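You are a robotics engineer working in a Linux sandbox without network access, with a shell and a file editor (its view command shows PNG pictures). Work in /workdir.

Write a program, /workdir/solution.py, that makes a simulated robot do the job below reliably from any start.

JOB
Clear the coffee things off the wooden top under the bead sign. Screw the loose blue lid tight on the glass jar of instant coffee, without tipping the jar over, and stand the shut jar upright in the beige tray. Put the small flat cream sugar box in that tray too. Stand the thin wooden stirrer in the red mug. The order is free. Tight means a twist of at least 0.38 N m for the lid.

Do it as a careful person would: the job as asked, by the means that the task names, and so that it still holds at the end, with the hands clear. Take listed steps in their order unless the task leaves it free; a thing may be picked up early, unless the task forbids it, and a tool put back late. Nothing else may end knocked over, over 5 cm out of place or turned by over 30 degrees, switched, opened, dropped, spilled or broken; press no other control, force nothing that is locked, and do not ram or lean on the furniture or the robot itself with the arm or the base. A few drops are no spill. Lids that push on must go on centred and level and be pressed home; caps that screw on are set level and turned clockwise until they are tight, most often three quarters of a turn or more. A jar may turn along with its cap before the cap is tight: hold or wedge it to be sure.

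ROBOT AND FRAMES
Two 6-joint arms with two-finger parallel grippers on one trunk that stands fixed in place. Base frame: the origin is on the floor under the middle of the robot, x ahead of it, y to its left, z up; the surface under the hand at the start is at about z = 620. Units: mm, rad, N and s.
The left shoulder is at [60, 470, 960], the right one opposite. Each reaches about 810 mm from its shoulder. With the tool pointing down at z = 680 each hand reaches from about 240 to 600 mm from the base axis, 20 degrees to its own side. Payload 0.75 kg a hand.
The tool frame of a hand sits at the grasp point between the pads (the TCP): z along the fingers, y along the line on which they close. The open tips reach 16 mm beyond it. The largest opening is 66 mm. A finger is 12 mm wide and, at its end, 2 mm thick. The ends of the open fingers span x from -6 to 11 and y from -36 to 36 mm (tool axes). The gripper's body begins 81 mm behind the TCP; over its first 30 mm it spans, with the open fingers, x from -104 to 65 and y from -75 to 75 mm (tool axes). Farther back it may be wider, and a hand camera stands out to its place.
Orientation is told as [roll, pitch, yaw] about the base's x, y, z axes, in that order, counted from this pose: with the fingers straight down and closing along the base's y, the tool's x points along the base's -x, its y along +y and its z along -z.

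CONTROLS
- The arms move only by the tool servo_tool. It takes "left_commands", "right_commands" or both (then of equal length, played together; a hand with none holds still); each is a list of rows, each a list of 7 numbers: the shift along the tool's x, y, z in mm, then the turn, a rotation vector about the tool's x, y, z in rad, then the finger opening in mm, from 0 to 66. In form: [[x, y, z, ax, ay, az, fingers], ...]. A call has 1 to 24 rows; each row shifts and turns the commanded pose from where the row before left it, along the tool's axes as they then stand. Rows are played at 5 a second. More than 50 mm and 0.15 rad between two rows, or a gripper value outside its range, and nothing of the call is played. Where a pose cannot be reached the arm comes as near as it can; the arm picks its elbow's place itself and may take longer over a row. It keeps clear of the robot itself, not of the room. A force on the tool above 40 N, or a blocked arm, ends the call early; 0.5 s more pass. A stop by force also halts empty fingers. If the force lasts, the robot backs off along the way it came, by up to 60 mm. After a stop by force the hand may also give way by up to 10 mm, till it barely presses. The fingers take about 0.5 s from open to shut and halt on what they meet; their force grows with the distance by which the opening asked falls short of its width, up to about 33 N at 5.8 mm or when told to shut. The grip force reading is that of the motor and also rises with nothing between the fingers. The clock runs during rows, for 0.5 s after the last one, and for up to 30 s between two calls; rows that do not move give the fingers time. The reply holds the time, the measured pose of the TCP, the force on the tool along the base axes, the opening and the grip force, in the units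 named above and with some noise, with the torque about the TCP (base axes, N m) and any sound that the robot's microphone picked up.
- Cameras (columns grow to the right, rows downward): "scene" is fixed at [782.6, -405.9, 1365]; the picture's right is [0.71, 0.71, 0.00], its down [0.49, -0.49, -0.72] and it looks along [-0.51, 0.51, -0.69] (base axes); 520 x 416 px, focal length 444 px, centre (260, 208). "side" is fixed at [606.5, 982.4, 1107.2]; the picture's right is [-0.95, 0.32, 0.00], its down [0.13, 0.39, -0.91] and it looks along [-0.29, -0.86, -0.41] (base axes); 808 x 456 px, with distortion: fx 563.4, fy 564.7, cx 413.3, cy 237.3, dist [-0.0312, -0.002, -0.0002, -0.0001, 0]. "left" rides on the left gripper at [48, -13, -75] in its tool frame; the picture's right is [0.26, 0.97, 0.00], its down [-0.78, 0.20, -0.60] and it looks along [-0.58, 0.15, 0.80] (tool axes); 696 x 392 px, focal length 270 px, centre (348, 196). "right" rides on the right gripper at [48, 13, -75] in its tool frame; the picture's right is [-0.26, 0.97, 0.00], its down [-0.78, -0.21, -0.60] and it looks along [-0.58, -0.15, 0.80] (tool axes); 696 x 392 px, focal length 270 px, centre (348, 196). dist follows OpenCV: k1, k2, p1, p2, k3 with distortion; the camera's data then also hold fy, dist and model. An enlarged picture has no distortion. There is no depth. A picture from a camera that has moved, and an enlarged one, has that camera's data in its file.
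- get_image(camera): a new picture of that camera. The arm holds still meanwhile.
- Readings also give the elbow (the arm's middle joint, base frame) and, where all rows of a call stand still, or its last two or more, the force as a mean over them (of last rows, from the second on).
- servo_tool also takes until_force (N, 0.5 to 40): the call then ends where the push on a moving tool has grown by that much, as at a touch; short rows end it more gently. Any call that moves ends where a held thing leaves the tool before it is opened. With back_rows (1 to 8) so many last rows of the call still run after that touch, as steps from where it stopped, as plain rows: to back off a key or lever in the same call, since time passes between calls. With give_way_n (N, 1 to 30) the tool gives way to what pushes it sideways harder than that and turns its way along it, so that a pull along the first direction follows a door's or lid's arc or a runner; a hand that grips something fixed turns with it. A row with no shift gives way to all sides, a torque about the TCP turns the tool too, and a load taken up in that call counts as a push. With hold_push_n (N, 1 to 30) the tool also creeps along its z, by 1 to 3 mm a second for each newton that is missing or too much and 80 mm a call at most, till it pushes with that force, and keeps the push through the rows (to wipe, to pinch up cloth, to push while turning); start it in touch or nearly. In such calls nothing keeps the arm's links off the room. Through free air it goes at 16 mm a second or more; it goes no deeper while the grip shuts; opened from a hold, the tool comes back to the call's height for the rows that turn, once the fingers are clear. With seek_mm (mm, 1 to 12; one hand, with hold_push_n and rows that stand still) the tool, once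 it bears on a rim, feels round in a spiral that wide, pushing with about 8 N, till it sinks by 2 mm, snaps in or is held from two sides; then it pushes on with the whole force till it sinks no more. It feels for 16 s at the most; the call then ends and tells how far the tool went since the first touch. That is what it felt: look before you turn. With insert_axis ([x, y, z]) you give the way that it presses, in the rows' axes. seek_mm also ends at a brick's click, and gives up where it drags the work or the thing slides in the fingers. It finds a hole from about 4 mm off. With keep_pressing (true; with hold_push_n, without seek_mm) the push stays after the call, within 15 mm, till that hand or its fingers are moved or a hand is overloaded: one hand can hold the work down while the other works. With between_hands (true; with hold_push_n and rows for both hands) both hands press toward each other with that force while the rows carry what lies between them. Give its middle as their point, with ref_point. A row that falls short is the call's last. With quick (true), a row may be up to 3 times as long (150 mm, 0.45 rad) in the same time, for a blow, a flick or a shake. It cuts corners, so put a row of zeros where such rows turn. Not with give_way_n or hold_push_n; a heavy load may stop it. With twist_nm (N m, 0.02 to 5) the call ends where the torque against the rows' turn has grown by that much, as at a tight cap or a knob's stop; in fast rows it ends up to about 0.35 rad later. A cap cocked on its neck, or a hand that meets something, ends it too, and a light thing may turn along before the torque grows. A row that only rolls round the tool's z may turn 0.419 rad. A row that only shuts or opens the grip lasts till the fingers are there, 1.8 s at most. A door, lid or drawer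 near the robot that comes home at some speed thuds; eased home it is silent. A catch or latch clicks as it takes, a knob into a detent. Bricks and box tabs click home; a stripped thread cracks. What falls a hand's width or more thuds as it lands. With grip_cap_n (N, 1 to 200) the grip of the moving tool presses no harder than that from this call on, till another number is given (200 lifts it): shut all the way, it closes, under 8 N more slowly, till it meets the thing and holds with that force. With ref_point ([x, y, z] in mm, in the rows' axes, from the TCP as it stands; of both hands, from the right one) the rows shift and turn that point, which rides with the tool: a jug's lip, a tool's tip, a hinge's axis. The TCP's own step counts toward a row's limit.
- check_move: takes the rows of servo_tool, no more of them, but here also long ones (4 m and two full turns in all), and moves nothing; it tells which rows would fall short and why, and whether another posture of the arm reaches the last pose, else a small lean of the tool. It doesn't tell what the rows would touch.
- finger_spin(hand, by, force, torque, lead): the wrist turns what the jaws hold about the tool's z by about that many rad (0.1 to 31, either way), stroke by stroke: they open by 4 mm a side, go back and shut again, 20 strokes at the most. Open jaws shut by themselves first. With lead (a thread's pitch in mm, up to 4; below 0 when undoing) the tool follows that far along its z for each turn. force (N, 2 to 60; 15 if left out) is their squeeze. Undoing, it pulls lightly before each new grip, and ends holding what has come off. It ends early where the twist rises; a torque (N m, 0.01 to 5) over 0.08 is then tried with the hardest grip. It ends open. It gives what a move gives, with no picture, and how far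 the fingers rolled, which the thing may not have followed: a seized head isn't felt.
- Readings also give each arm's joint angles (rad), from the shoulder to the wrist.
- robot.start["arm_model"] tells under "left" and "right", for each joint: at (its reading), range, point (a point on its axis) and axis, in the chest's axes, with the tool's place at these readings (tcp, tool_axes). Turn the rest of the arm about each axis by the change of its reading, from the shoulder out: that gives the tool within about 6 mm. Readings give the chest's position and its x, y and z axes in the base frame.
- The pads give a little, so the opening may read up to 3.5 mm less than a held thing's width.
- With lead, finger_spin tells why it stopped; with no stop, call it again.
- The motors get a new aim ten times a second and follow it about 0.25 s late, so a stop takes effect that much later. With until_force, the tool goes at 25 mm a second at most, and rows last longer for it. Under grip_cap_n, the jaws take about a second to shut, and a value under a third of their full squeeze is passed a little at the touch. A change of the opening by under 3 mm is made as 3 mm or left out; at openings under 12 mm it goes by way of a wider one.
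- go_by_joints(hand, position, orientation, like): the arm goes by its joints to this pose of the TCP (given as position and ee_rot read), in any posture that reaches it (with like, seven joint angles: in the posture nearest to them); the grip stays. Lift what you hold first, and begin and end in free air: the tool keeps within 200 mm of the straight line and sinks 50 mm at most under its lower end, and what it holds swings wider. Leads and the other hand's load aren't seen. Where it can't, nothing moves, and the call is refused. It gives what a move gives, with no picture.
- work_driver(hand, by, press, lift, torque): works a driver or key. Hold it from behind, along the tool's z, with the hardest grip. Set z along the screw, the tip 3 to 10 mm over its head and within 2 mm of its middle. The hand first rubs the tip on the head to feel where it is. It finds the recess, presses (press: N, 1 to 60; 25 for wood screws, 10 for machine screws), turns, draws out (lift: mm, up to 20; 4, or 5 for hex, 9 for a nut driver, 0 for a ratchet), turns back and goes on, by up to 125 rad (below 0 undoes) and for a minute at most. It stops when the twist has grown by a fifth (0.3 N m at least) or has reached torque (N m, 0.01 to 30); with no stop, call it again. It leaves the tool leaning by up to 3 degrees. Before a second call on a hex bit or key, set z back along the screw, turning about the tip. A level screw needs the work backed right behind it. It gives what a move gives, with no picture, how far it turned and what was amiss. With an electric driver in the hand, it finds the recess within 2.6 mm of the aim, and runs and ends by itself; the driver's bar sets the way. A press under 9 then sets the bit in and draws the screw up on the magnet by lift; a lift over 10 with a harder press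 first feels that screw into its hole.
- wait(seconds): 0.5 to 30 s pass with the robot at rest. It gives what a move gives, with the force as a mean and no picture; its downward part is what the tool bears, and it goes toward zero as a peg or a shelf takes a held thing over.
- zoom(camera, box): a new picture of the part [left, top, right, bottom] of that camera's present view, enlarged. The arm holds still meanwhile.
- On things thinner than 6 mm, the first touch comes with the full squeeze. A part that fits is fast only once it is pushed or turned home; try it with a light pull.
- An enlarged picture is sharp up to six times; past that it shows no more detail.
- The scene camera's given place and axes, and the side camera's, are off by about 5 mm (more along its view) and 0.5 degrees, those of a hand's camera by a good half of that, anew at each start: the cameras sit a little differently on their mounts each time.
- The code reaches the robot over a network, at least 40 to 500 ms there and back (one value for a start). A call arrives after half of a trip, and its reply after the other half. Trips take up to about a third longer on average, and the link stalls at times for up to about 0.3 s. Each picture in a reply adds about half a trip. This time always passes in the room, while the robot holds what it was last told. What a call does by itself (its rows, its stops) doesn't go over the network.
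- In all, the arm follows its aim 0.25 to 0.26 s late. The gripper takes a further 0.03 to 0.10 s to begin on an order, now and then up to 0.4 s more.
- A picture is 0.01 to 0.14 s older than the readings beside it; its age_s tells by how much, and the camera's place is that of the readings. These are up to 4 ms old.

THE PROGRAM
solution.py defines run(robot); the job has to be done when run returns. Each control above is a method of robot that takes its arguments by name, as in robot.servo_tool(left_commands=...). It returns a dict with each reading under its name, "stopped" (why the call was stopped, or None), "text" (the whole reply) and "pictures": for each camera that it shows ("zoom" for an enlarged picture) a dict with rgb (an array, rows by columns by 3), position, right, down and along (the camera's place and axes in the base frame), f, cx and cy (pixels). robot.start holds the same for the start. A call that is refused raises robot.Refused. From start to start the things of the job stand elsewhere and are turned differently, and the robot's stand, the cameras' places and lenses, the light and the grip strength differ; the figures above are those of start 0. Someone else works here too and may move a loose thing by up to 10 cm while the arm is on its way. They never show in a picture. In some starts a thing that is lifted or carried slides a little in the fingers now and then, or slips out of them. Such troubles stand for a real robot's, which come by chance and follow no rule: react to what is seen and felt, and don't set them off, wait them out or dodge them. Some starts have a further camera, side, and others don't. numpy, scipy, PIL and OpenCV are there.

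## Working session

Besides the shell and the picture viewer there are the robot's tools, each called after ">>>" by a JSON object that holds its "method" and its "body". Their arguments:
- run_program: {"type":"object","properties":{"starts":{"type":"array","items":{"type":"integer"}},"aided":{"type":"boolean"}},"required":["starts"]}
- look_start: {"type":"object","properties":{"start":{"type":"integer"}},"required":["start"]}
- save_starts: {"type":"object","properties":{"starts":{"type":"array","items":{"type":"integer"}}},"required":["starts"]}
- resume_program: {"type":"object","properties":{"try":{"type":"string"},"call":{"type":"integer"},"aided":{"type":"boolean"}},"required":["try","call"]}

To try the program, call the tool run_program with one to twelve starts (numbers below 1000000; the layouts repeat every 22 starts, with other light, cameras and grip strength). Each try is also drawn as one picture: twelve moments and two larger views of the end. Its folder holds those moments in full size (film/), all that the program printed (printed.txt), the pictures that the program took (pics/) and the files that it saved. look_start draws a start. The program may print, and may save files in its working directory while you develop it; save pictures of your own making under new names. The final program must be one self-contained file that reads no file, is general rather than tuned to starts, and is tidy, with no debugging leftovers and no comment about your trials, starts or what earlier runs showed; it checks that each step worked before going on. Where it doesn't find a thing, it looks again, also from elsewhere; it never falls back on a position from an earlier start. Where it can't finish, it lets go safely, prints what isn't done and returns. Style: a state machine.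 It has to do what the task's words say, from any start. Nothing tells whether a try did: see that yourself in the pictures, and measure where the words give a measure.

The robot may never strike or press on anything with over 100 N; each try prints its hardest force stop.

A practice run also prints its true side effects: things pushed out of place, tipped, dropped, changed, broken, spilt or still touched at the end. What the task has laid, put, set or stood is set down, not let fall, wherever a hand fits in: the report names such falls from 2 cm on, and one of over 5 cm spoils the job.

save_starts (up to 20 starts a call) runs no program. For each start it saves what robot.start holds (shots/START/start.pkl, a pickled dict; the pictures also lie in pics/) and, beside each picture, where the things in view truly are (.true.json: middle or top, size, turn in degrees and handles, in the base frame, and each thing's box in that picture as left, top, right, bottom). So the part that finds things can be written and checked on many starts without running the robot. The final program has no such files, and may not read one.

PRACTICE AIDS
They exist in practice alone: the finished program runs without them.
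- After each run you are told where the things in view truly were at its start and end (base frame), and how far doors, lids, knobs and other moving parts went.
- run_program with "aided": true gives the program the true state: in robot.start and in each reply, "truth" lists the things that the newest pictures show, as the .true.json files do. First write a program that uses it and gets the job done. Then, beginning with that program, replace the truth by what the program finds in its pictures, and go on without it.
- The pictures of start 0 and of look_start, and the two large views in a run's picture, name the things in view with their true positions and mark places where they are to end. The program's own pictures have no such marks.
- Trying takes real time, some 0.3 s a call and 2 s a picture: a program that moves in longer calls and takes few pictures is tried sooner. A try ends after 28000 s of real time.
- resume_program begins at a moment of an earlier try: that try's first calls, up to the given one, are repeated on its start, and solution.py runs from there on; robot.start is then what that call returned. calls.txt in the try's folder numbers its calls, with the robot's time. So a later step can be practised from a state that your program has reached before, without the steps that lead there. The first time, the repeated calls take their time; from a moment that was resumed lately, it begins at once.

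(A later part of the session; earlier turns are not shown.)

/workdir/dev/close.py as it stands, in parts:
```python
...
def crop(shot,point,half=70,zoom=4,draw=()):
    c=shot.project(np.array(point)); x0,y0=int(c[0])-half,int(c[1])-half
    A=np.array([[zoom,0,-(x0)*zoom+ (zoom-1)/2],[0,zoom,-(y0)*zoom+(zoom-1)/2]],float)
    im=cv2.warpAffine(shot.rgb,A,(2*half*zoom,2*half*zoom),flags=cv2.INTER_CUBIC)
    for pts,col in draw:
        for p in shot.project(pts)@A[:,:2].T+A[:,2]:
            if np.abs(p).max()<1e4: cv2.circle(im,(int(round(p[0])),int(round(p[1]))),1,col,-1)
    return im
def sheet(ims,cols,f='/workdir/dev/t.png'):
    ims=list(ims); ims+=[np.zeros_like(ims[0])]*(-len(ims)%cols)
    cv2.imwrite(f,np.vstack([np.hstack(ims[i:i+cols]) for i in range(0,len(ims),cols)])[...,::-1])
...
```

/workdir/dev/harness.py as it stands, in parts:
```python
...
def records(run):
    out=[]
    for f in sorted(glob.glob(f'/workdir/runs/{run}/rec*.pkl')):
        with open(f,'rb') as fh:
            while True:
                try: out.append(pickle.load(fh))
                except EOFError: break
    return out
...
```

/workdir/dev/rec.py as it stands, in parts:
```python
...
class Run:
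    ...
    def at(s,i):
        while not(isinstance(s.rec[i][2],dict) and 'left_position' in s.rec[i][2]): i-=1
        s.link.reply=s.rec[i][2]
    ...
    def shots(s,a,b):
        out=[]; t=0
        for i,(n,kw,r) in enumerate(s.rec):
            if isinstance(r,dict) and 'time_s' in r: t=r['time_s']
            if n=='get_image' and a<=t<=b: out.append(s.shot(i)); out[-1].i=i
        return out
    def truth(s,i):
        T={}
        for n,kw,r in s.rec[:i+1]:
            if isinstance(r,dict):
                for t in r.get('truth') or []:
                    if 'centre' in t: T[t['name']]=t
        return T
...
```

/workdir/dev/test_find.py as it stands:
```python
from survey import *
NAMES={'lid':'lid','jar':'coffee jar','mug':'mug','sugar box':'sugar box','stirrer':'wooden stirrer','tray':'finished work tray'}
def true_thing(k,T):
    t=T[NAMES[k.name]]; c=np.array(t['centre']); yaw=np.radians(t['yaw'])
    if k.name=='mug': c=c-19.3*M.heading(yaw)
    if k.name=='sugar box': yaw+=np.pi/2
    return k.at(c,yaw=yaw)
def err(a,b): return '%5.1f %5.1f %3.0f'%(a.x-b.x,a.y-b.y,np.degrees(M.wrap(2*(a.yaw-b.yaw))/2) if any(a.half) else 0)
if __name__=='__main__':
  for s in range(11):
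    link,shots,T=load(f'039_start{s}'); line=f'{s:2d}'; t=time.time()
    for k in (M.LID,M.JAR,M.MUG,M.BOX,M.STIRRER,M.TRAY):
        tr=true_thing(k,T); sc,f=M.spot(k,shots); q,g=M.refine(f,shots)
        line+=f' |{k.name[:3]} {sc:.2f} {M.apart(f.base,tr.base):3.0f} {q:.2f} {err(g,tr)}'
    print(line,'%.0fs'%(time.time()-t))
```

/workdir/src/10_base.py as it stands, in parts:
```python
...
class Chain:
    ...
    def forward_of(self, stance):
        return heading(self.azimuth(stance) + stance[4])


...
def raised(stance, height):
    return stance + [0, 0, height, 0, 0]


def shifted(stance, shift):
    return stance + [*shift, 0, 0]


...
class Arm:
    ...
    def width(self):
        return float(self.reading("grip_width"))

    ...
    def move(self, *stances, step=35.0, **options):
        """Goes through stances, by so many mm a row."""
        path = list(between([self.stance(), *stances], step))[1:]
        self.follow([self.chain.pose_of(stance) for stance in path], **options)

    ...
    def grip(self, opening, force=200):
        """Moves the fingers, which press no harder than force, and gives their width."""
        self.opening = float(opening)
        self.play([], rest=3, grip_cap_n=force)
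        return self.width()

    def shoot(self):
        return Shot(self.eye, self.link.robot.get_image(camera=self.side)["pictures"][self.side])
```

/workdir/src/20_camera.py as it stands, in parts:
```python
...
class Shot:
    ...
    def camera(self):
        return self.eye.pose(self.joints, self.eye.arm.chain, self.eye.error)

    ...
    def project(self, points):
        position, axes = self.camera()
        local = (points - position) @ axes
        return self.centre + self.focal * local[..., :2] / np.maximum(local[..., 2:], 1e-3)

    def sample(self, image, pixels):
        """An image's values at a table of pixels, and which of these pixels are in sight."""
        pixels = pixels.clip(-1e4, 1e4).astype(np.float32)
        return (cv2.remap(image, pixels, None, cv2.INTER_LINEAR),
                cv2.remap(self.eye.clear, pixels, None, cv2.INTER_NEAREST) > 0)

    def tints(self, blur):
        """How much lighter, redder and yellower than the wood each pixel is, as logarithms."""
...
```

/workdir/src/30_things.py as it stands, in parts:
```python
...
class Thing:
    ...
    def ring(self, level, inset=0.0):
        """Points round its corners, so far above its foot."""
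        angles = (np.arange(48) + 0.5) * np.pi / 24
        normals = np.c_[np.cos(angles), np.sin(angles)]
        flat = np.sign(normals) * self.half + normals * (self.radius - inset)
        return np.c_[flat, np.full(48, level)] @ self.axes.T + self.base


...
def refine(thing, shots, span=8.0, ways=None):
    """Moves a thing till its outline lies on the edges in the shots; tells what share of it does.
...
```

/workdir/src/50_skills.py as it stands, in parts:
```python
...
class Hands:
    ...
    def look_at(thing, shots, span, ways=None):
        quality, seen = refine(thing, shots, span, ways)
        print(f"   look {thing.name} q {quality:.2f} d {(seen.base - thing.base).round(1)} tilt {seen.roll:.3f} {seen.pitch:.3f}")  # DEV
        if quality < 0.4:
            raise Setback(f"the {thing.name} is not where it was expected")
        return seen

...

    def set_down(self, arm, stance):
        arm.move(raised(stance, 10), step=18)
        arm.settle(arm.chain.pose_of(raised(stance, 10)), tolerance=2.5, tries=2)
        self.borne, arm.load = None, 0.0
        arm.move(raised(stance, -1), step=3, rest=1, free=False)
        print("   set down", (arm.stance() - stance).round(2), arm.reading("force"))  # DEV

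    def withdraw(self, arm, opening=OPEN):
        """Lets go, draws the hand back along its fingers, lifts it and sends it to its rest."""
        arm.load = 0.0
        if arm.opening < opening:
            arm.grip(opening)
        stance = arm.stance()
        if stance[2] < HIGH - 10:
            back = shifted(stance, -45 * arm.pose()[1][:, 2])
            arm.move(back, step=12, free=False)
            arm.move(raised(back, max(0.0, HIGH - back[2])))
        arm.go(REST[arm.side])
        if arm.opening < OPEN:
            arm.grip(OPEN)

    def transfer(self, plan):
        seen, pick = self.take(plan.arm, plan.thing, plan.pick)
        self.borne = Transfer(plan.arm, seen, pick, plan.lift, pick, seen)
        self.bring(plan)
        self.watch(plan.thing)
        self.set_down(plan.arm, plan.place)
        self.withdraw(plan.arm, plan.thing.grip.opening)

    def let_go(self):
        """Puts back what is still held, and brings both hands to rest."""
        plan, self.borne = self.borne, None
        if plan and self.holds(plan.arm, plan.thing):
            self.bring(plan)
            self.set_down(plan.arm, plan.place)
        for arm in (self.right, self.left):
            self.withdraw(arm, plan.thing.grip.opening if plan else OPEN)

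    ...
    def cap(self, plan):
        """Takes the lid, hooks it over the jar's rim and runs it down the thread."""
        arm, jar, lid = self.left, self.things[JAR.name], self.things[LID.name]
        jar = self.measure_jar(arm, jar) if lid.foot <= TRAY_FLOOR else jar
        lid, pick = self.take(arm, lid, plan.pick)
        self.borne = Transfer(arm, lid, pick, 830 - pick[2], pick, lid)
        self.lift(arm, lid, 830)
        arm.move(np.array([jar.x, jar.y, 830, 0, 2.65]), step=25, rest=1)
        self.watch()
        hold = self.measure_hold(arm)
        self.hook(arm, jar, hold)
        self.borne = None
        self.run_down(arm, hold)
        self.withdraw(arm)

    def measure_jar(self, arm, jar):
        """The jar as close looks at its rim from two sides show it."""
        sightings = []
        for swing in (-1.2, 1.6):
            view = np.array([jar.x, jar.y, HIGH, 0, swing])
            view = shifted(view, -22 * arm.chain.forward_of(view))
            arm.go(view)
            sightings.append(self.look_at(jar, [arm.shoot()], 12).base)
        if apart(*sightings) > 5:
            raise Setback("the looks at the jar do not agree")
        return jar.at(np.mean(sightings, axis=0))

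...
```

```bash
cd /workdir; cat dev/harness.py dev/rec.py dev/close.py dev/log.sh dev/calls.py; cat solution.py; ls dev; ls runs | tail -20
```

```text
"""Records (and replays) the robot's replies while the real program runs."""
import pickle, cv2, numpy as np, os, glob, time
def pack(r):
    r=dict(r)
    if r.get('pictures'): r['pictures']={k:{**p,'rgb':cv2.imencode('.png',p['rgb'])[1]} for k,p in r['pictures'].items()}
    return r
def unpack(r):
    r=dict(r)
    if r.get('pictures'): r['pictures']={k:{**p,'rgb':cv2.imdecode(p['rgb'],1)} for k,p in r['pictures'].items()}
    return r
def records(run):
    out=[]
    for f in sorted(glob.glob(f'/workdir/runs/{run}/rec*.pkl')):
        with open(f,'rb') as fh:
            while True:
                try: out.append(pickle.load(fh))
                except EOFError: break
    return out
class EndOfRecord(BaseException): pass
class Robot:
    class Refused(Exception): pass
    def __init__(s,live=None,src=None,upto=None,verbose=False):
        s.live=live; s.old=records(src) if src else []; s.n=0; s.verbose=verbose; s.truth={}; s.size=0
        if live is not None: s.Refused=live.Refused
        if upto is not None: s.old=s.old[:upto+1]
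        s.start=unpack(s.old[0][2]) if s.old else live.start
        s.note(s.start); s.keep(s.old[0] if s.old else ('start',{},pack(s.start)))
    def note(s,r):
        for t in r.get('truth') or []:
            if 'centre' in t: s.truth[t['name']]=t
    def keep(s,rec):
        if s.live is None: return
        b=pickle.dumps(rec); s.size+=len(b)
        with open('rec%02d.pkl'%(s.size//30e6),'ab') as f: f.write(b)
    def __getattr__(s,name):
        def call(**kw):
            s.n+=1
            if s.n<len(s.old):
                rec=s.old[s.n]
                if rec[0]!=name: raise RuntimeError(f'replay diverges at {s.n}: {rec[0]} vs {name}')
            elif s.live is None: raise EndOfRecord
            else:
                try: rec=(name,kw,pack(getattr(s.live,name)(**kw)))
                except s.Refused as e: rec=(name,kw,str(e))
            s.keep(rec)
            if isinstance(rec[2],str): raise s.Refused(rec[2])
            r=unpack(rec[2]); s.note(r); r.pop('truth',None); return r
        return call
def build():
    src=''.join(open(f).read() for f in sorted(glob.glob('/workdir/src/*.py')))
    return src
def load():
    import types, sys, linecache
    src=build(); m=types.ModuleType('main'); sys.modules['main']=m
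    linecache.cache['main.py']=(len(src),None,src.splitlines(True),'main.py')
    exec(compile(src,'main.py','exec'),m.__dict__); return m
def main(robot,src=None,upto=None):
    """Runs the program with its prints going to log.txt; only setbacks and the end are shown."""
    import contextlib, traceback
    np.set_printoptions(suppress=True,linewidth=200); open('main.py','w').write(build())
    with open('log.txt','w',buffering=1) as f, contextlib.redirect_stdout(f):
        try: load().run(Robot(robot,src,upto))
        except Exception: traceback.print_exc(file=f)
    lines=open('log.txt').read().splitlines()
    for l in lines[:-1]:
        if 'Setback' in l: print(l[l.index('Setback'):][:110])
    print(lines[-1][:200])
from close import *
from test_find import NAMES
class Run:
    def __init__(s,run):
        s.link,s.survey,_=load(run); s.rec=harness.records(run)
    def at(s,i):
        while not(isinstance(s.rec[i][2],dict) and 'left_position' in s.rec[i][2]): i-=1
        s.link.reply=s.rec[i][2]
    def shot(s,i):
        s.at(i); c=s.rec[i][1]['camera']; return M.Shot(getattr(s.link,c).eye,harness.unpack(s.rec[i][2])['pictures'][c])
    def shots(s,a,b):
        out=[]; t=0
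        for i,(n,kw,r) in enumerate(s.rec):
            if isinstance(r,dict) and 'time_s' in r: t=r['time_s']
            if n=='get_image' and a<=t<=b: out.append(s.shot(i)); out[-1].i=i
        return out
    def truth(s,i):
        T={}
        for n,kw,r in s.rec[:i+1]:
            if isinstance(r,dict):
                for t in r.get('truth') or []:
                    if 'centre' in t: T[t['name']]=t
        return T
def full(shot,draw=()):
    im=shot.rgb.copy()
    for pts,col in draw:
        for p in shot.project(pts):
            if np.abs(p).max()<1e4: cv2.circle(im,(int(round(p[0])),int(round(p[1]))),1,col,-1)
    cv2.putText(im,str(getattr(shot,'i','')),(3,385),0,.5,(255,255,0)); return im
if __name__=='__main__':
    import sys
    R=Run(sys.argv[1]); S=R.shots(float(sys.argv[2]),float(sys.argv[3])); print([s.i for s in S]); k=float(sys.argv[4]) if sys.argv[4:] else 1
    sheet([cv2.resize(full(s),None,fx=k,fy=k,interpolation=cv2.INTER_AREA) for s in S],int(2/k))
from survey import *
import cv2, truth as TR
from test_find import true_thing, err
KINDS=(M.LID,M.JAR,M.MUG,M.BOX,M.STIRRER,M.TRAY)
def later_shots(run,link,skip=16):
    out=[]; n=0
    for i,(name,kw,r) in enumerate(harness.records(run)):
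        if name not in('get_image','zoom','start') and not isinstance(r,str): link.reply=r
        if name in('get_image',) and kw['camera'] in('left','right'):
            n+=1
            if n>skip:
                arm=getattr(link,kw['camera']); out.append((i,M.Shot(arm.eye,harness.unpack(r)['pictures'][kw['camera']])))
    return out
def crop(shot,point,half=70,zoom=4,draw=()):
    c=shot.project(np.array(point)); x0,y0=int(c[0])-half,int(c[1])-half
    A=np.array([[zoom,0,-(x0)*zoom+ (zoom-1)/2],[0,zoom,-(y0)*zoom+(zoom-1)/2]],float)
    im=cv2.warpAffine(shot.rgb,A,(2*half*zoom,2*half*zoom),flags=cv2.INTER_CUBIC)
    for pts,col in draw:
        for p in shot.project(pts)@A[:,:2].T+A[:,2]:
            if np.abs(p).max()<1e4: cv2.circle(im,(int(round(p[0])),int(round(p[1]))),1,col,-1)
    return im
def sheet(ims,cols,f='/workdir/dev/t.png'):
    ims=list(ims); ims+=[np.zeros_like(ims[0])]*(-len(ims)%cols)
    cv2.imwrite(f,np.vstack([np.hstack(ims[i:i+cols]) for i in range(0,len(ims),cols)])[...,::-1])
def world(run):
    link,shots,T=load(run); T=T or TR.load(int(run.split('start')[1])%22)[1]; f=f'/workdir/runs/{run}/W.pkl'
    if not os.path.exists(f): pickle.dump({k.name:(t.x,t.y,t.yaw) for k in KINDS for t in [M.refine(M.spot(k,shots)[1],shots)[1]]},open(f,'wb'))
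    P=pickle.load(open(f,'rb')); W={k.name:k.at(P[k.name],yaw=P[k.name][2]) for k in KINDS}
    return link,shots,T,W
if __name__=='__main__':
    ims=[]
    for s in range(6):
        run=f'040_start{s}'; link,shots,T,W=world(run); L=later_shots(run,link)
        j=W['jar']; sh=L[2][1]
        print(s,[ (k.name[:3],err(W[k.name],true_thing(k,T))) for k in KINDS[:5]])
        ims.append(crop(sh,j.base+[0,0,130],half=75,zoom=3,draw=[(j.ring(163,-10)[::2],(0,255,0)),(j.ring(111)[::2],(255,0,0))]))
    sheet(ims,3)
#!/bin/bash
# log.sh run [from] [lines]: the printed log without the survey lines
grep -v 'score\|lid on jar\|in mug' /workdir/runs/$1/log.txt | sed 's/watch [a-z]* \[[0 .]*\]//g; s/ tilt 0.000 0.000//; s/  */ /g' | tail -n +${2:-1} | head -${3:-60} | cut -c1-220
import sys; sys.path.insert(0,'/workdir/dev')
import harness, numpy as np
run,a,b=sys.argv[1],float(sys.argv[2]),float(sys.argv[3]); t=0
for i,(n,kw,r) in enumerate(harness.records(run)):
    if isinstance(r,dict) and 'time_s' in r: t=r['time_s']
    if a<=t<=b:
        side=kw.get('camera') or kw.get('hand') or next((k[:-9] for k in kw if k.endswith('_commands')),'left')
        if n=='get_image' or isinstance(r,str): print(i,t,n,side,r if isinstance(r,str) else '')
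        else: print(i,t,n[:5],side,len(kw.get(side+'_commands',[])),r[side+'_position'],r[side+'_force'],r[side+'_grip_width'],(r['stopped'] or '')[:100])
import sys; sys.path.insert(0,'/workdir/dev')
import harness
def run(robot):
    harness.main(robot)
__pycache__
arm.py
calib.py
calls.py
close.py
colours.py
fit.py
fit2.py
fmt.sh
harness.py
last.sh
layouts.py
lib.py
log.sh
m_scene0.png
m_scene1.png
mont.py
plot.py
rec.py
sfm.py
survey.py
t.png
t0.png
t1.py
t_cal4.py
t_close2.py
t_fit.py
t_ov.py
t_plan.py
t_prior.py
t_prior2.py
t_prior3.py
t_prof.py
t_rec.py
t_tips.py
t_tray.py
test_find.py
truth.py
038_start0
039_start0
039_start1
039_start10
039_start2
039_start3
039_start4
039_start5
039_start6
039_start7
039_start8
039_start9
040_start0
040_start1
040_start2
040_start3
040_start4
040_start5
041_start2
042_start2
```

```bash
cd /workdir; rm -f dev/t.png; bash dev/log.sh 042_start2 1 60; cd dev; python3 rec.py 042_start2 224 232
```

```text
STEP 54.2 box_to_tray 24.0 Transfer [520.38 97.17 629.5 0.35 -0.55] left sugar box 85 [501.33 318.47 633.5 0.35 -0.38]
 watch tray [0.02] look sugar box q 0.96 d [ 0. -0.2 0. ]
 at grasp [-1.34 -0.35 -0.26 -0. 0. ] [-16.5 11.5 10.9]
 width 40.7 5.9
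 watch tray [0.01] set down [ 2.17 -0.6 0.16 0. 0. ] [-11. 2.3 10.2]
STEP 114.3 lid_to_jar 24.0 Transfer [363. 70. 772. 0. 0.] left jar 18 [380. 110. 772. 0. 0.]
 watch jar [0.09 0. ] watch tray [0.01] look jar q 0.63 d [-0.7 3.6 0. ]
 at grasp [-0.46 0.51 -1.92 -0. -0. ] [-9.9 15.4 3.1]
 width 57.4 23.2
 watch tray [0.01] set down [-2.02 1.12 -1.65 -0.01 0.01] [-6.5 8.6 7.5]
STEP 166.8 lid_to_jar 24.0 Transfer [365.13 -90.21 634.5 0. 0. ] right lid 18 [305. 5. 634.5 0. -1.14]
 look lid q 1.00 d [-0.1 0. 0. ]
 at grasp [ 0.78 -0. 0.51 0. 0. ] [-12.7 -13.5 9.2]
 width 64.8 23.2
 set down [ 0.75 2.73 0.67 0. -0. ] [-12.1 -20.5 12.1]
STEP 224.9 lid_to_jar 24.0 Capping [304.61 5.61 634.5 0. 1.14]
 look jar q 0.38 d [-1.3 8.3 0. ]
Setback: the jar is not where it was expected.
STEP 259.7 lid_to_jar 24.0 Capping [304.96 5.79 634.5 0. 1.14]
 look jar q 0.33 d [-2.3 5.9 0. ]
Setback: the jar is not where it was expected.
STEP 294.6 lid_to_jar 24.0 Capping [304.61 5.79 634.5 0. 1.14]
 look jar q 0.33 d [-2.4 5.7 0. ]
Setback: the jar is not where it was expected.
042_start2 pairs 8550 share 0.81 t 6.8
    left [ -6.3  -6.5  -0.6  12.8 -13.5 -12.9] [ 0.6 -0.5 -0. ] [5. 1.] [-0.7  2.2  1.3] [ 4.4  1.4 -0.1]
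    right [ 20.7   1.1  -3.6 -59.5 -27.8 -83.5] [-0.6  0.5 -0.7] [-2.  4.] [ 4.  -1.5  2. ] [ 6.4  3.3 -1. ]
[160]
```

View /workdir/dev/t.png

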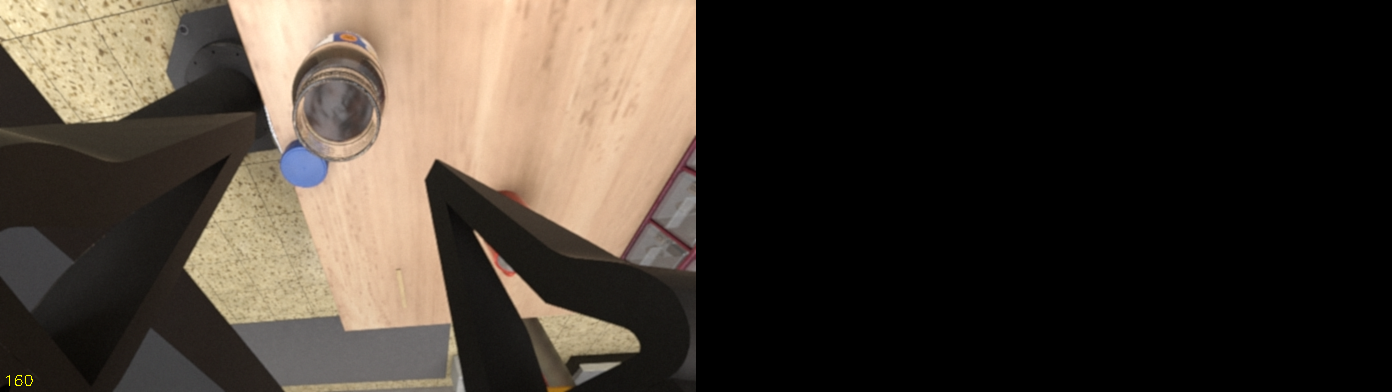

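```bash
cd /workdir/dev; rm -f t.png; cat > t_rim.py <<'E'
from rec import *
R=Run('042_start2'); S=R.shots(0,1e9)
for s in S:
    c=s.camera()[0]
    if s.i in(160,) : 
        j=M.JAR.at((378,109)); q,f=M.refine(j,[s],12); print(s.i,c,q,f.base)
        T=R.truth(s.i); print({k:v['centre'] for k,v in T.items() if 'jar' in k or 'lid' in k})
        a=crop(s,j.base+[0,0,135],half=80,zoom=4,draw=[(f.ring(163,11.8),(0,255,0)),(j.ring(163,11.8),(255,0,0))])
        b=crop(s,j.base+[0,0,135],half=80,zoom=4)
        sheet([a,b],2)
E
python3 t_rim.py
```

```text
160 [400.43 176.09 957.8 ] 0.35 [378.93 111.53 620.  ]
{'coffee jar': [373.0, 111.0, 701.0], 'lid': [300.0, 6.0, 633.0]}
```

View /workdir/dev/t.png

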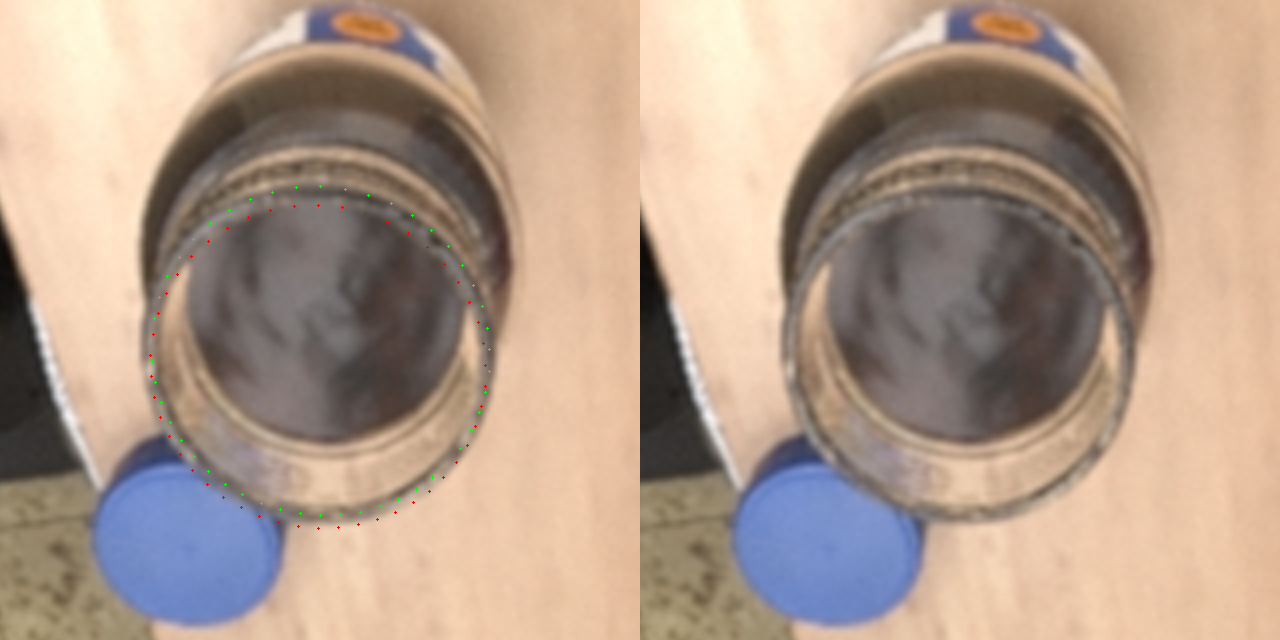

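```bash
cd /workdir/dev; rm -f t.png; cat > t_rim.py <<'E'
from rec import *
ims=[]
for run in ['042_start2','040_start0','040_start1','040_start3','040_start4','040_start5']:
    R=Run(run); S=R.shots(0,1e9)[16:]
    got=0
    for s in S:
        T=R.truth(s.i); j=M.JAR.at(T['coffee jar']['centre']); c=s.camera()[0]
        p=s.project(j.top)
        if np.linalg.norm(c-j.top)<215 and 200<p[0]<500 and 40<p[1]<170 and s.eye.arm.side=='left' or (run!='042_start2' and np.linalg.norm(c-j.top)<215 and 200<p[0]<500 and 40<p[1]<170):
            q,f=M.refine(j,[s],14); print(run,s.i,s.eye.arm.side,(c-f.top).round(),round(q,2),(f.base-j.base).round(1))
            if got<2:
                # polar unwrap
                az=np.arctan2(*(c-f.top)[1::-1]); a=az+np.linspace(-np.pi,np.pi,300); r=np.linspace(18,38,60)
                P=f.top+r[:,None,None]*np.dstack([np.cos(a),np.sin(a),0*a])
                px=s.project(P); l,rd,y=s.tints(0.7)
                row=[s.sample(s.rgb,px)[0]]+[np.dstack([np.clip(128+k*s.sample(im,px)[0],0,255)]*3).astype(np.uint8) for im,k in((l+.4,200),(rd,700),(y,500))]
                ims.append(np.hstack(row)); got+=1
sheet(ims,1)
E
python3 t_rim.py | grep -v 'left \[.*\] \[.*\] \[\|right \[.*\] \[.*\] \[\|pairs'
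```

```text
042_start2 80 left [-50.  49. 175.] 0.62 [4.4 0.5 0. ]
042_start2 83 left [-49.  47. 157.] 0.63 [4.4 0.6 0. ]
042_start2 89 left [-33.  24.  89.] 0.31 [-3.6  5.   0. ]
042_start2 160 left [ 21.  62. 175.] 0.38 [6.5 3.3 0. ]
042_start2 184 left [ 22.  64. 175.] 0.35 [5.8 0.9 0. ]
042_start2 208 left [ 22.  64. 175.] 0.33 [5.6 0.8 0. ]Traceback (most recent call last):
  File "/workdir/dev/t_rim.py", line 7, in <module>
    T=R.truth(s.i); j=M.JAR.at(T['coffee jar']['centre']); c=s.camera()[0]
                               ~^^^^^^^^^^^^^^
KeyError: 'coffee jar'
```

View /workdir/dev/t.png

```text
The path /workdir/dev/t.png does not exist. Please provide a valid path.
```

```bash
cd /workdir/dev; cat > trace.py <<'E'
"""trace.py RUN t0 t1 name...: calls with the true places of the named things"""
import sys; sys.path.insert(0,'/workdir/dev')
import harness, numpy as np
run,a,b=sys.argv[1],float(sys.argv[2]),float(sys.argv[3]); t=0; last={}
for i,(n,kw,r) in enumerate(harness.records(run)):
    if isinstance(r,dict) and 'time_s' in r: t=r['time_s']
    ch=''
    if isinstance(r,dict):
        for x in r.get('truth') or []:
            if 'centre' in x and any(k in x['name'] for k in sys.argv[4:]):
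                v=(x['centre'],x.get('turn'),x.get('tilt'))
                if last.get(x['name'])!=v: ch+=f" {x['name']} {v}"
                last[x['name']]=v
    if a<=t<=b:
        side=kw.get('camera') or kw.get('hand') or next((k[:-9] for k in kw if k.endswith('_commands')),'left')
        if n=='get_image' or isinstance(r,str): print(i,t,n,side,r if isinstance(r,str) else '',ch)
        elif n!='start': print(i,t,n[:5],side,len(kw.get(side+'_commands',[])),r[side+'_position'],r[side+'_force'],r[side+'_grip_width'],(r['stopped'] or '')[:100],ch)
E
python3 trace.py 042_start2 68 100 tray box; python3 -c "
import harness
r=harness.records('042_start2')
for x in r[0][2]['truth']: print(x)
"
```

```text
48 69.5 servo left 3 [514.9, 100.5, 636.6] [-12.2, 7.4, 8.0] 40.7   sugar box ([516.0, 96.0, 626.0], None, 0)
49 71.0 servo left 4 [514.1, 101.8, 717.5] [16.6, -12.0, -9.9] 40.1   sugar box ([515.0, 98.0, 707.0], None, 0)
50 74.0 servo left 12 [494.4, 318.6, 721.7] [13.9, -4.6, -8.8] 40.1   sugar box ([497.0, 318.0, 710.0], None, 0)
51 74.0 get_image left   sugar box ([497.0, 318.0, 711.0], None, 0)
52 74.0 get_image right  
53 76.0 servo left 4 [494.3, 319.2, 651.7] [-9.6, 1.8, 9.7] 40.1   sugar box ([497.0, 319.0, 640.0], None, 0)
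54 77.7 servo left 5 [496.2, 317.5, 641.8] [-11.0, 2.3, 10.2] 40.1   sugar box ([499.0, 318.0, 630.0], None, 0)
55 80.0 servo left 3 [497.1, 318.4, 642.0] [-3.8, 0.4, 0.8] 66.1   sugar box ([495.0, 313.0, 630.0], None, 0) finished work tray ([451.0, 349.0, 640.0], None, 0)
56 81.5 servo left 4 [485.2, 328.1, 683.8] [9.7, -2.3, -13.0] 66.1   finished work tray ([450.0, 349.0, 640.0], None, 0)
57 83.4 servo left 6 [485.7, 330.4, 888.0] [0.0, 0.0, -8.7] 66.1  
58 85.0 go_by left 0 [296.1, 404.7, 962.9] [12.6, -0.6, -0.5] 66.1  
59 87.3 go_by left 0 [334.9, 304.2, 975.6] [-11.7, 7.0, -4.3] 66.1  
60 88.4 servo left 2 [336.6, 302.3, 978.4] [-11.1, 6.8, -4.9] 66.1  
61 90.7 go_by right 0 [332.4, -223.2, 979.3] [-13.7, -9.9, -5.5] 66.1  
62 91.8 servo right 2 [335.4, -220.0, 984.2] [-12.6, -9.9, -3.9] 66.1  
63 91.8 get_image left  
64 91.8 get_image right  
65 94.2 servo left 6 [296.4, 213.2, 999.5] [-10.0, 10.1, -4.4] 66.1  
66 96.1 servo right 6 [296.6, -134.0, 1003.3] [-12.6, -13.5, -6.4] 66.1  
67 96.1 get_image left  
68 96.1 get_image right  
69 98.7 servo left 7 [446.8, 240.3, 958.0] [-16.4, 9.1, -4.6] 66.1  
{'name': 'coffee jar', 'centre': [358.0, 73.0, 701.0], 'size': [80.0, 80.0, 163.0], 'yaw': 113.0, 'tilt': 0, 'foot_top_z': [620.0, 783.0]}
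{'name': 'wooden stirrer', 'centre': [415.0, -317.0, 622.0], 'size': [130.0, 10.0, 4.0], 'yaw': 93.0, 'tilt': 0, 'foot_top_z': [620.0, 624.0]}
{'name': 'staff mug0', 'top': [574.0, -128.0, 626.0], 'size': [51.0, 51.0], 'yaw': -92.0}
{'name': 'finished work tray', 'top': [454.0, 354.0, 622.0], 'size': [244.0, 184.0], 'yaw': -40.0}
{'name': 'sugar box', 'centre': [516.0, 97.0, 626.0], 'size': [40.0, 60.0, 12.0], 'yaw': 170.0, 'tilt': 0, 'foot_top_z': [620.0, 632.0]}
{'name': 'lid', 'centre': [360.0, -90.0, 633.0], 'size': [66.0, 65.0, 26.0], 'yaw': -90.0, 'tilt': 0, 'foot_top_z': [620.0, 646.0]}
{'name': 'mug', 'centre': [573.0, -147.0, 668.0], 'size': [117.0, 78.0, 95.0], 'yaw': -92.0, 'tilt': 0, 'foot_top_z': [620.0, 715.0], 'handles': [[571.0, -198.0, 674.0]]}
{'name': 'finished work tray', 'centre': [454.0, 354.0, 640.0], 'size': [260.0, 200.0, 40.0], 'yaw': -40.0, 'tilt': 0, 'foot_top_z': [620.0, 660.0]}
{'name': 'button', 'centre': [836.0, 311.0, 853.0], 'size': [28.0, 28.0, 4.0], 'yaw': 131.0, 'tilt': 0, 'foot_top_z': [851.0, 855.0]}
{'name': 'round bead', 'centre': [837.0, 375.0, 860.0], 'size': [22.0, 22.0, 18.0], 'yaw': -122.0, 'tilt': 0, 'foot_top_z': [851.0, 869.0]}
{'name': 'button', 'centre': [836.0, 277.0, 853.0], 'size': [28.0, 28.0, 4.0], 'yaw': -105.0, 'tilt': 0, 'foot_top_z': [851.0, 855.0]}
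{'name': 'round bead', 'centre': [837.0, 408.0, 860.0], 'size': [22.0, 22.0, 18.0], 'yaw': 114.0, 'tilt': 0, 'foot_top_z': [851.0, 869.0]}
{'name': 'star charm', 'centre': [835.0, 215.0, 853.0], 'size': [27.0, 29.0, 5.0], 'yaw': 148.0, 'tilt': 0, 'foot_top_z': [851.0, 856.0]}
{'name': 'round bead', 'centre': [836.0, 311.0, 787.0], 'size': [22.0, 22.0, 18.0], 'yaw': 63.0, 'tilt': 0, 'foot_top_z': [778.0, 796.0]}
{'name': 'round bead', 'centre': [837.0, 278.0, 787.0], 'size': [22.0, 22.0, 18.0], 'yaw': -173.0, 'tilt': 0, 'foot_top_z': [778.0, 796.0]}
{'name': 'star charm', 'centre': [837.0, 179.0, 853.0], 'size': [27.0, 29.0, 5.0], 'yaw': -88.0, 'tilt': 0, 'foot_top_z': [851.0, 856.0]}
```

```bash
cd /workdir
python3 - <<'E'
import re
p='src/50_skills.py'; s=open(p).read()
s=s.replace('''        arm.move(raised(stance, -1), step=3, rest=1, free=False)
''','''        arm.move(raised(stance, 1 if thing.height < 20 else -1), step=3, rest=1, free=False)
''').replace("def set_down(self, arm, stance):","def set_down(self, arm, thing, stance):")
s=s.replace("self.set_down(plan.arm, plan.place)","self.set_down(plan.arm, plan.thing, plan.place)")
s=s.replace('''    def withdraw(self, arm, opening=OPEN):
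        """Lets go, draws the hand back along its fingers, lifts it and sends it to its rest."""
        arm.load = 0.0
        if arm.opening < opening:
            arm.grip(opening)
''','''    def withdraw(self, arm):
        """Lets go, draws the hand back along its fingers, lifts it and sends it to its rest."""
        arm.load = 0.0
        if arm.opening == 0:
            arm.grip(min(arm.width() + 12, OPEN))
''').replace("self.withdraw(plan.arm, plan.thing.grip.opening)","self.withdraw(plan.arm)").replace("self.withdraw(arm, plan.thing.grip.opening if plan else OPEN)","self.withdraw(arm)")
s=s.replace('''        sightings = []
        for swing in (-1.2, 1.6):
''','''        sightings = []
        for swing, z, back in itertools.product((-2.2, -1.2, 0, 1.2, 2.2), (850, 880), (22, 0)):  # DEV
            view = np.array([jar.x, jar.y, z, 0, swing])  # DEV
            view = shifted(view, -back * arm.chain.forward_of(view))  # DEV
            arm.go(view) if (swing, z, back) == (-2.2, 850, 22) else arm.move(view, rest=1)  # DEV
            arm.shoot()  # DEV
        for swing in (0, 1.6):
''').replace("if quality < 0.4:","if quality < 0.25:")
open(p,'w').write(s)
E
```

```text
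(no output)
```

>>> {"method": "run_program", "body": {"starts": [2,3,4], "aided": true}}

```text
start 2: the program ran to its end; ended at 606 s after 419 calls; force stops 0; side effects: stirrer is still touched; picture: runs/043_start2/film.png
truly, at the start (base frame, mm): coffee jar middle [358.0, 73.0, 701.0], turned 113.0 degrees; wooden stirrer middle [415.0, -317.0, 622.0], turned 93.0 degrees; staff mug0 top [574.0, -128.0, 626.0], turned -92.0 degrees; finished work tray top [454.0, 354.0, 622.0], turned -40.0 degrees; sugar box middle [516.0, 97.0, 626.0], turned 170.0 degrees; lid middle [360.0, -90.0, 633.0], turned -90.0 degrees; mug middle [573.0, -147.0, 668.0], turned -92.0 degrees; finished work tray middle [454.0, 354.0, 640.0], turned -40.0 degrees; button middle [836.0, 311.0, 853.0], turned 131.0 degrees; round bead middle [837.0, 375.0, 860.0], turned -122.0 degrees; button middle [836.0, 277.0, 853.0], turned -105.0 degrees; round bead middle [837.0, 408.0, 860.0], turned 114.0 degrees; star charm middle [835.0, 215.0, 853.0], turned 148.0 degrees; round bead middle [836.0, 311.0, 787.0], turned 63.0 degrees; round bead middle [837.0, 278.0, 787.0], turned -173.0 degrees; star charm middle [837.0, 179.0, 853.0], turned -88.0 degrees
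truly, at the end (base frame, mm): coffee jar middle [412.0, 392.0, 705.0], turned 104.0 degrees; wooden stirrer middle [421.0, -317.0, 921.0], turned 93.0 degrees; staff mug0 top [574.0, -128.0, 626.0], turned -92.0 degrees; finished work tray top [454.0, 354.0, 622.0], turned -40.0 degrees; sugar box middle [496.0, 321.0, 630.0], turned -136.0 degrees; lid middle [412.0, 392.0, 778.0], turned 48.0 degrees; mug middle [573.0, -147.0, 668.0], turned -92.0 degrees; finished work tray middle [454.0, 354.0, 640.0], turned -40.0 degrees; letter N bead middle [837.0, -216.0, 786.0], turned -98.0 degrees
truly, parts that move: second top second small parts cabinet drawer slides from 0 (shut) to 125 (open) mm: 0 at the start, 0 to 0 on the way, 0 at the end; second top third small parts cabinet drawer slides from 0 (shut) to 125 (open) mm: 0 at the start, 0 to 0 on the way, 0 at the end; top plan chest drawer slides from 0 (shut) to 613 (open) mm: 0 at the start, 0 to 0 on the way, 0 at the end; top left small parts cabinet drawer slides from 0 (shut) to 125 (open) mm: 0 at the start, 0 to 0 on the way, 0 at the end; capsule machine crank turns from 0 (shut) to 1110 (open) degrees: 0 at the start, 0 to 0 on the way, 0 at the end; second plan chest drawer slides from 0 (shut) to 613 (open) mm: -0 at the start, -0 to -0 on the way, -0 at the end; third plan chest drawer slides from 0 (shut) to 613 (open) mm: 0 at the start, 0 to 0 on the way, 0 at the end; third second small parts cabinet drawer slides from 0 (shut) to 125 (open) mm: 0 at the start, 0 to 0 on the way, 0 at the end
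Setback: go_by_joints was refused: it found no way there; nothing moved.
Setback: go_by_joints was refused: it found no way there; nothing moved.
Setback: go_by_joints was refused: it found no way there; nothing moved.

start 3: the program ran to its end; ended at 149 s after 87 calls; force stops 0; side effects: sugar0 was dropped, not set down; sugar box was let fall 6 cm into its place; picture: runs/043_start3/film.png
truly, at the start (base frame, mm): coffee jar middle [301.0, 68.0, 701.0], turned 172.0 degrees; wooden stirrer middle [320.0, -324.0, 622.0], turned 104.0 degrees; staff mug0 top [596.0, -153.0, 626.0], turned -156.0 degrees; finished work tray top [515.0, 318.0, 622.0], turned -59.0 degrees; sugar box middle [411.0, 107.0, 626.0], turned 85.0 degrees; lid middle [310.0, -40.0, 633.0], turned -90.0 degrees; mug middle [579.0, -161.0, 668.0], turned -156.0 degrees; finished work tray middle [515.0, 318.0, 640.0], turned -59.0 degrees; letter T bead middle [786.0, -165.0, 859.0], turned -98.0 degrees; letter T bead middle [786.0, -199.0, 859.0], turned -62.0 degrees; letter S bead middle [787.0, -102.0, 859.0], turned -62.0 degrees; letter S bead middle [786.0, -68.0, 859.0], turned -98.0 degrees; letter U bead middle [786.0, -262.0, 859.0], turned -98.0 degrees; star charm middle [785.0, 265.0, 853.0], turned 148.0 degrees; star charm middle [787.0, 229.0, 853.0], turned -88.0 degrees; button middle [786.0, 327.0, 853.0], turned -105.0 degrees
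truly, at the end (base frame, mm): coffee jar middle [301.0, 68.0, 701.0], turned 172.0 degrees; wooden stirrer middle [320.0, -324.0, 622.0], turned 104.0 degrees; staff mug0 top [596.0, -153.0, 626.0], turned -156.0 degrees; finished work tray top [515.0, 318.0, 622.0], turned -59.0 degrees; sugar box middle [458.0, 57.0, 626.0], turned -94.0 degrees; finished work tray middle [515.0, 318.0, 640.0], turned -59.0 degrees; top plan chest drawer middle [509.0, 80.0, 532.0], slid to 0.0 (shut 0.0, open 613.0); lid middle [310.0, -40.0, 633.0], turned -90.0 degrees; second plan chest drawer middle [509.0, 80.0, 431.0], slid to -0.0 (shut 0.0, open 613.0); round bead middle [787.0, 167.0, 860.0], turned 165.0 degrees; mug middle [579.0, -161.0, 668.0], turned -156.0 degrees; third right small parts cabinet drawer middle [833.0, 150.0, 722.0], slid to 0.0 (shut 0.0, open 125.0); second right small parts cabinet drawer middle [833.0, 150.0, 795.0], slid to 0.0 (shut 0.0, open 125.0); bottom right small parts cabinet drawer middle [833.0, 150.0, 649.0], slid to 0.0 (shut 0.0, open 125.0); third third small parts cabinet drawer middle [833.0, 247.0, 722.0], slid to 0.0 (shut 0.0, open 125.0); second third small parts cabinet drawer middle [833.0, 247.0, 795.0], slid to 0.0 (shut 0.0, open 125.0)
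truly, parts that move: top third small parts cabinet drawer slides from 0 (shut) to 125 (open) mm: 0 at the start, 0 to 0 on the way, 0 at the end; top right small parts cabinet drawer slides from 0 (shut) to 125 (open) mm: 0 at the start, 0 to 0 on the way, 0 at the end; top second small parts cabinet drawer slides from 0 (shut) to 125 (open) mm: 0 at the start, 0 to 0 on the way, 0 at the end; second top third small parts cabinet drawer slides from 0 (shut) to 125 (open) mm: 0 at the start, 0 to 0 on the way, 0 at the end; top plan chest drawer slides from 0 (shut) to 613 (open) mm: 0 at the start, 0 to 0 on the way, 0 at the end; second top second small parts cabinet drawer slides from 0 (shut) to 125 (open) mm: 0 at the start, 0 to 0 on the way, 0 at the end; second third small parts cabinet drawer slides from 0 (shut) to 125 (open) mm: 0 at the start, 0 to 0 on the way, 0 at the end; capsule machine crank turns from 0 (shut) to 1110 (open) degrees: 0 at the start, 0 to 0 on the way, 0 at the end
Setback: the fingers missed the sugar box.
Setback: the left arm was stopped: stopped in row 8 (left hand): the held thing left the tool; the commanded p
Setback: the sugar box slipped out of the fingers.

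start 4: the program ran to its end; ended at 650 s after 449 calls; force stops 0; side effects: none; picture: runs/043_start4/film.png
truly, at the start (base frame, mm): coffee jar middle [343.0, 34.0, 701.0], turned 71.0 degrees; wooden stirrer middle [373.0, -408.0, 622.0], turned 46.0 degrees; staff mug0 top [592.0, -178.0, 626.0], turned 38.0 degrees; finished work tray top [418.0, 325.0, 622.0], turned 40.0 degrees; sugar box middle [488.0, -57.0, 626.0], turned 15.0 degrees; lid middle [310.0, -140.0, 633.0], turned -90.0 degrees; finished work tray middle [418.0, 325.0, 640.0], turned 40.0 degrees; mug middle [607.0, -167.0, 668.0], turned 38.0 degrees; star charm middle [787.0, 129.0, 853.0], turned -88.0 degrees; star charm middle [785.0, 165.0, 853.0], turned 148.0 degrees; round bead middle [787.0, 67.0, 860.0], turned 165.0 degrees; round bead middle [787.0, 33.0, 860.0], turned -71.0 degrees; button middle [787.0, 227.0, 853.0], turned -105.0 degrees; button middle [787.0, 261.0, 853.0], turned 131.0 degrees; button middle [787.0, 130.0, 780.0], turned -156.0 degrees; button middle [787.0, 164.0, 780.0], turned 80.0 degrees
truly, at the end (base frame, mm): coffee jar middle [459.0, 363.0, 705.0], turned 52.0 degrees; wooden stirrer middle [598.0, -176.0, 680.0], turned 24.0 degrees; staff mug0 top [592.0, -178.0, 626.0], turned 38.0 degrees; finished work tray top [418.0, 325.0, 622.0], turned 40.0 degrees; sugar box middle [376.0, 286.0, 630.0], turned 170.0 degrees; lid middle [459.0, 363.0, 778.0], turned 121.0 degrees; finished work tray middle [418.0, 325.0, 640.0], turned 40.0 degrees; mug middle [607.0, -167.0, 668.0], turned 38.0 degrees
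truly, parts that move: top second small parts cabinet drawer slides from 0 (shut) to 125 (open) mm: 0 at the start, 0 to 0 on the way, 0 at the end; top third small parts cabinet drawer slides from 0 (shut) to 125 (open) mm: 0 at the start, 0 to 0 on the way, 0 at the end; top left small parts cabinet drawer slides from 0 (shut) to 125 (open) mm: 0 at the start, 0 to 0 on the way, 0 at the end; second second small parts cabinet drawer slides from 0 (shut) to 125 (open) mm: 0 at the start, 0 to 0 on the way, 0 at the end; second third small parts cabinet drawer slides from 0 (shut) to 125 (open) mm: 0 at the start, 0 to 0 on the way, 0 at the end; second left small parts cabinet drawer slides from 0 (shut) to 125 (open) mm: 0 at the start, 0 to 0 on the way, 0 at the end; second top second small parts cabinet drawer slides from 0 (shut) to 125 (open) mm: 0 at the start, 0 to 0 on the way, 0 at the end; second top left small parts cabinet drawer slides from 0 (shut) to 125 (open) mm: 0 at the start, 0 to 0 on the way, 0 at the end
Setback: the fingers missed the sugar box.
The job is done.
```

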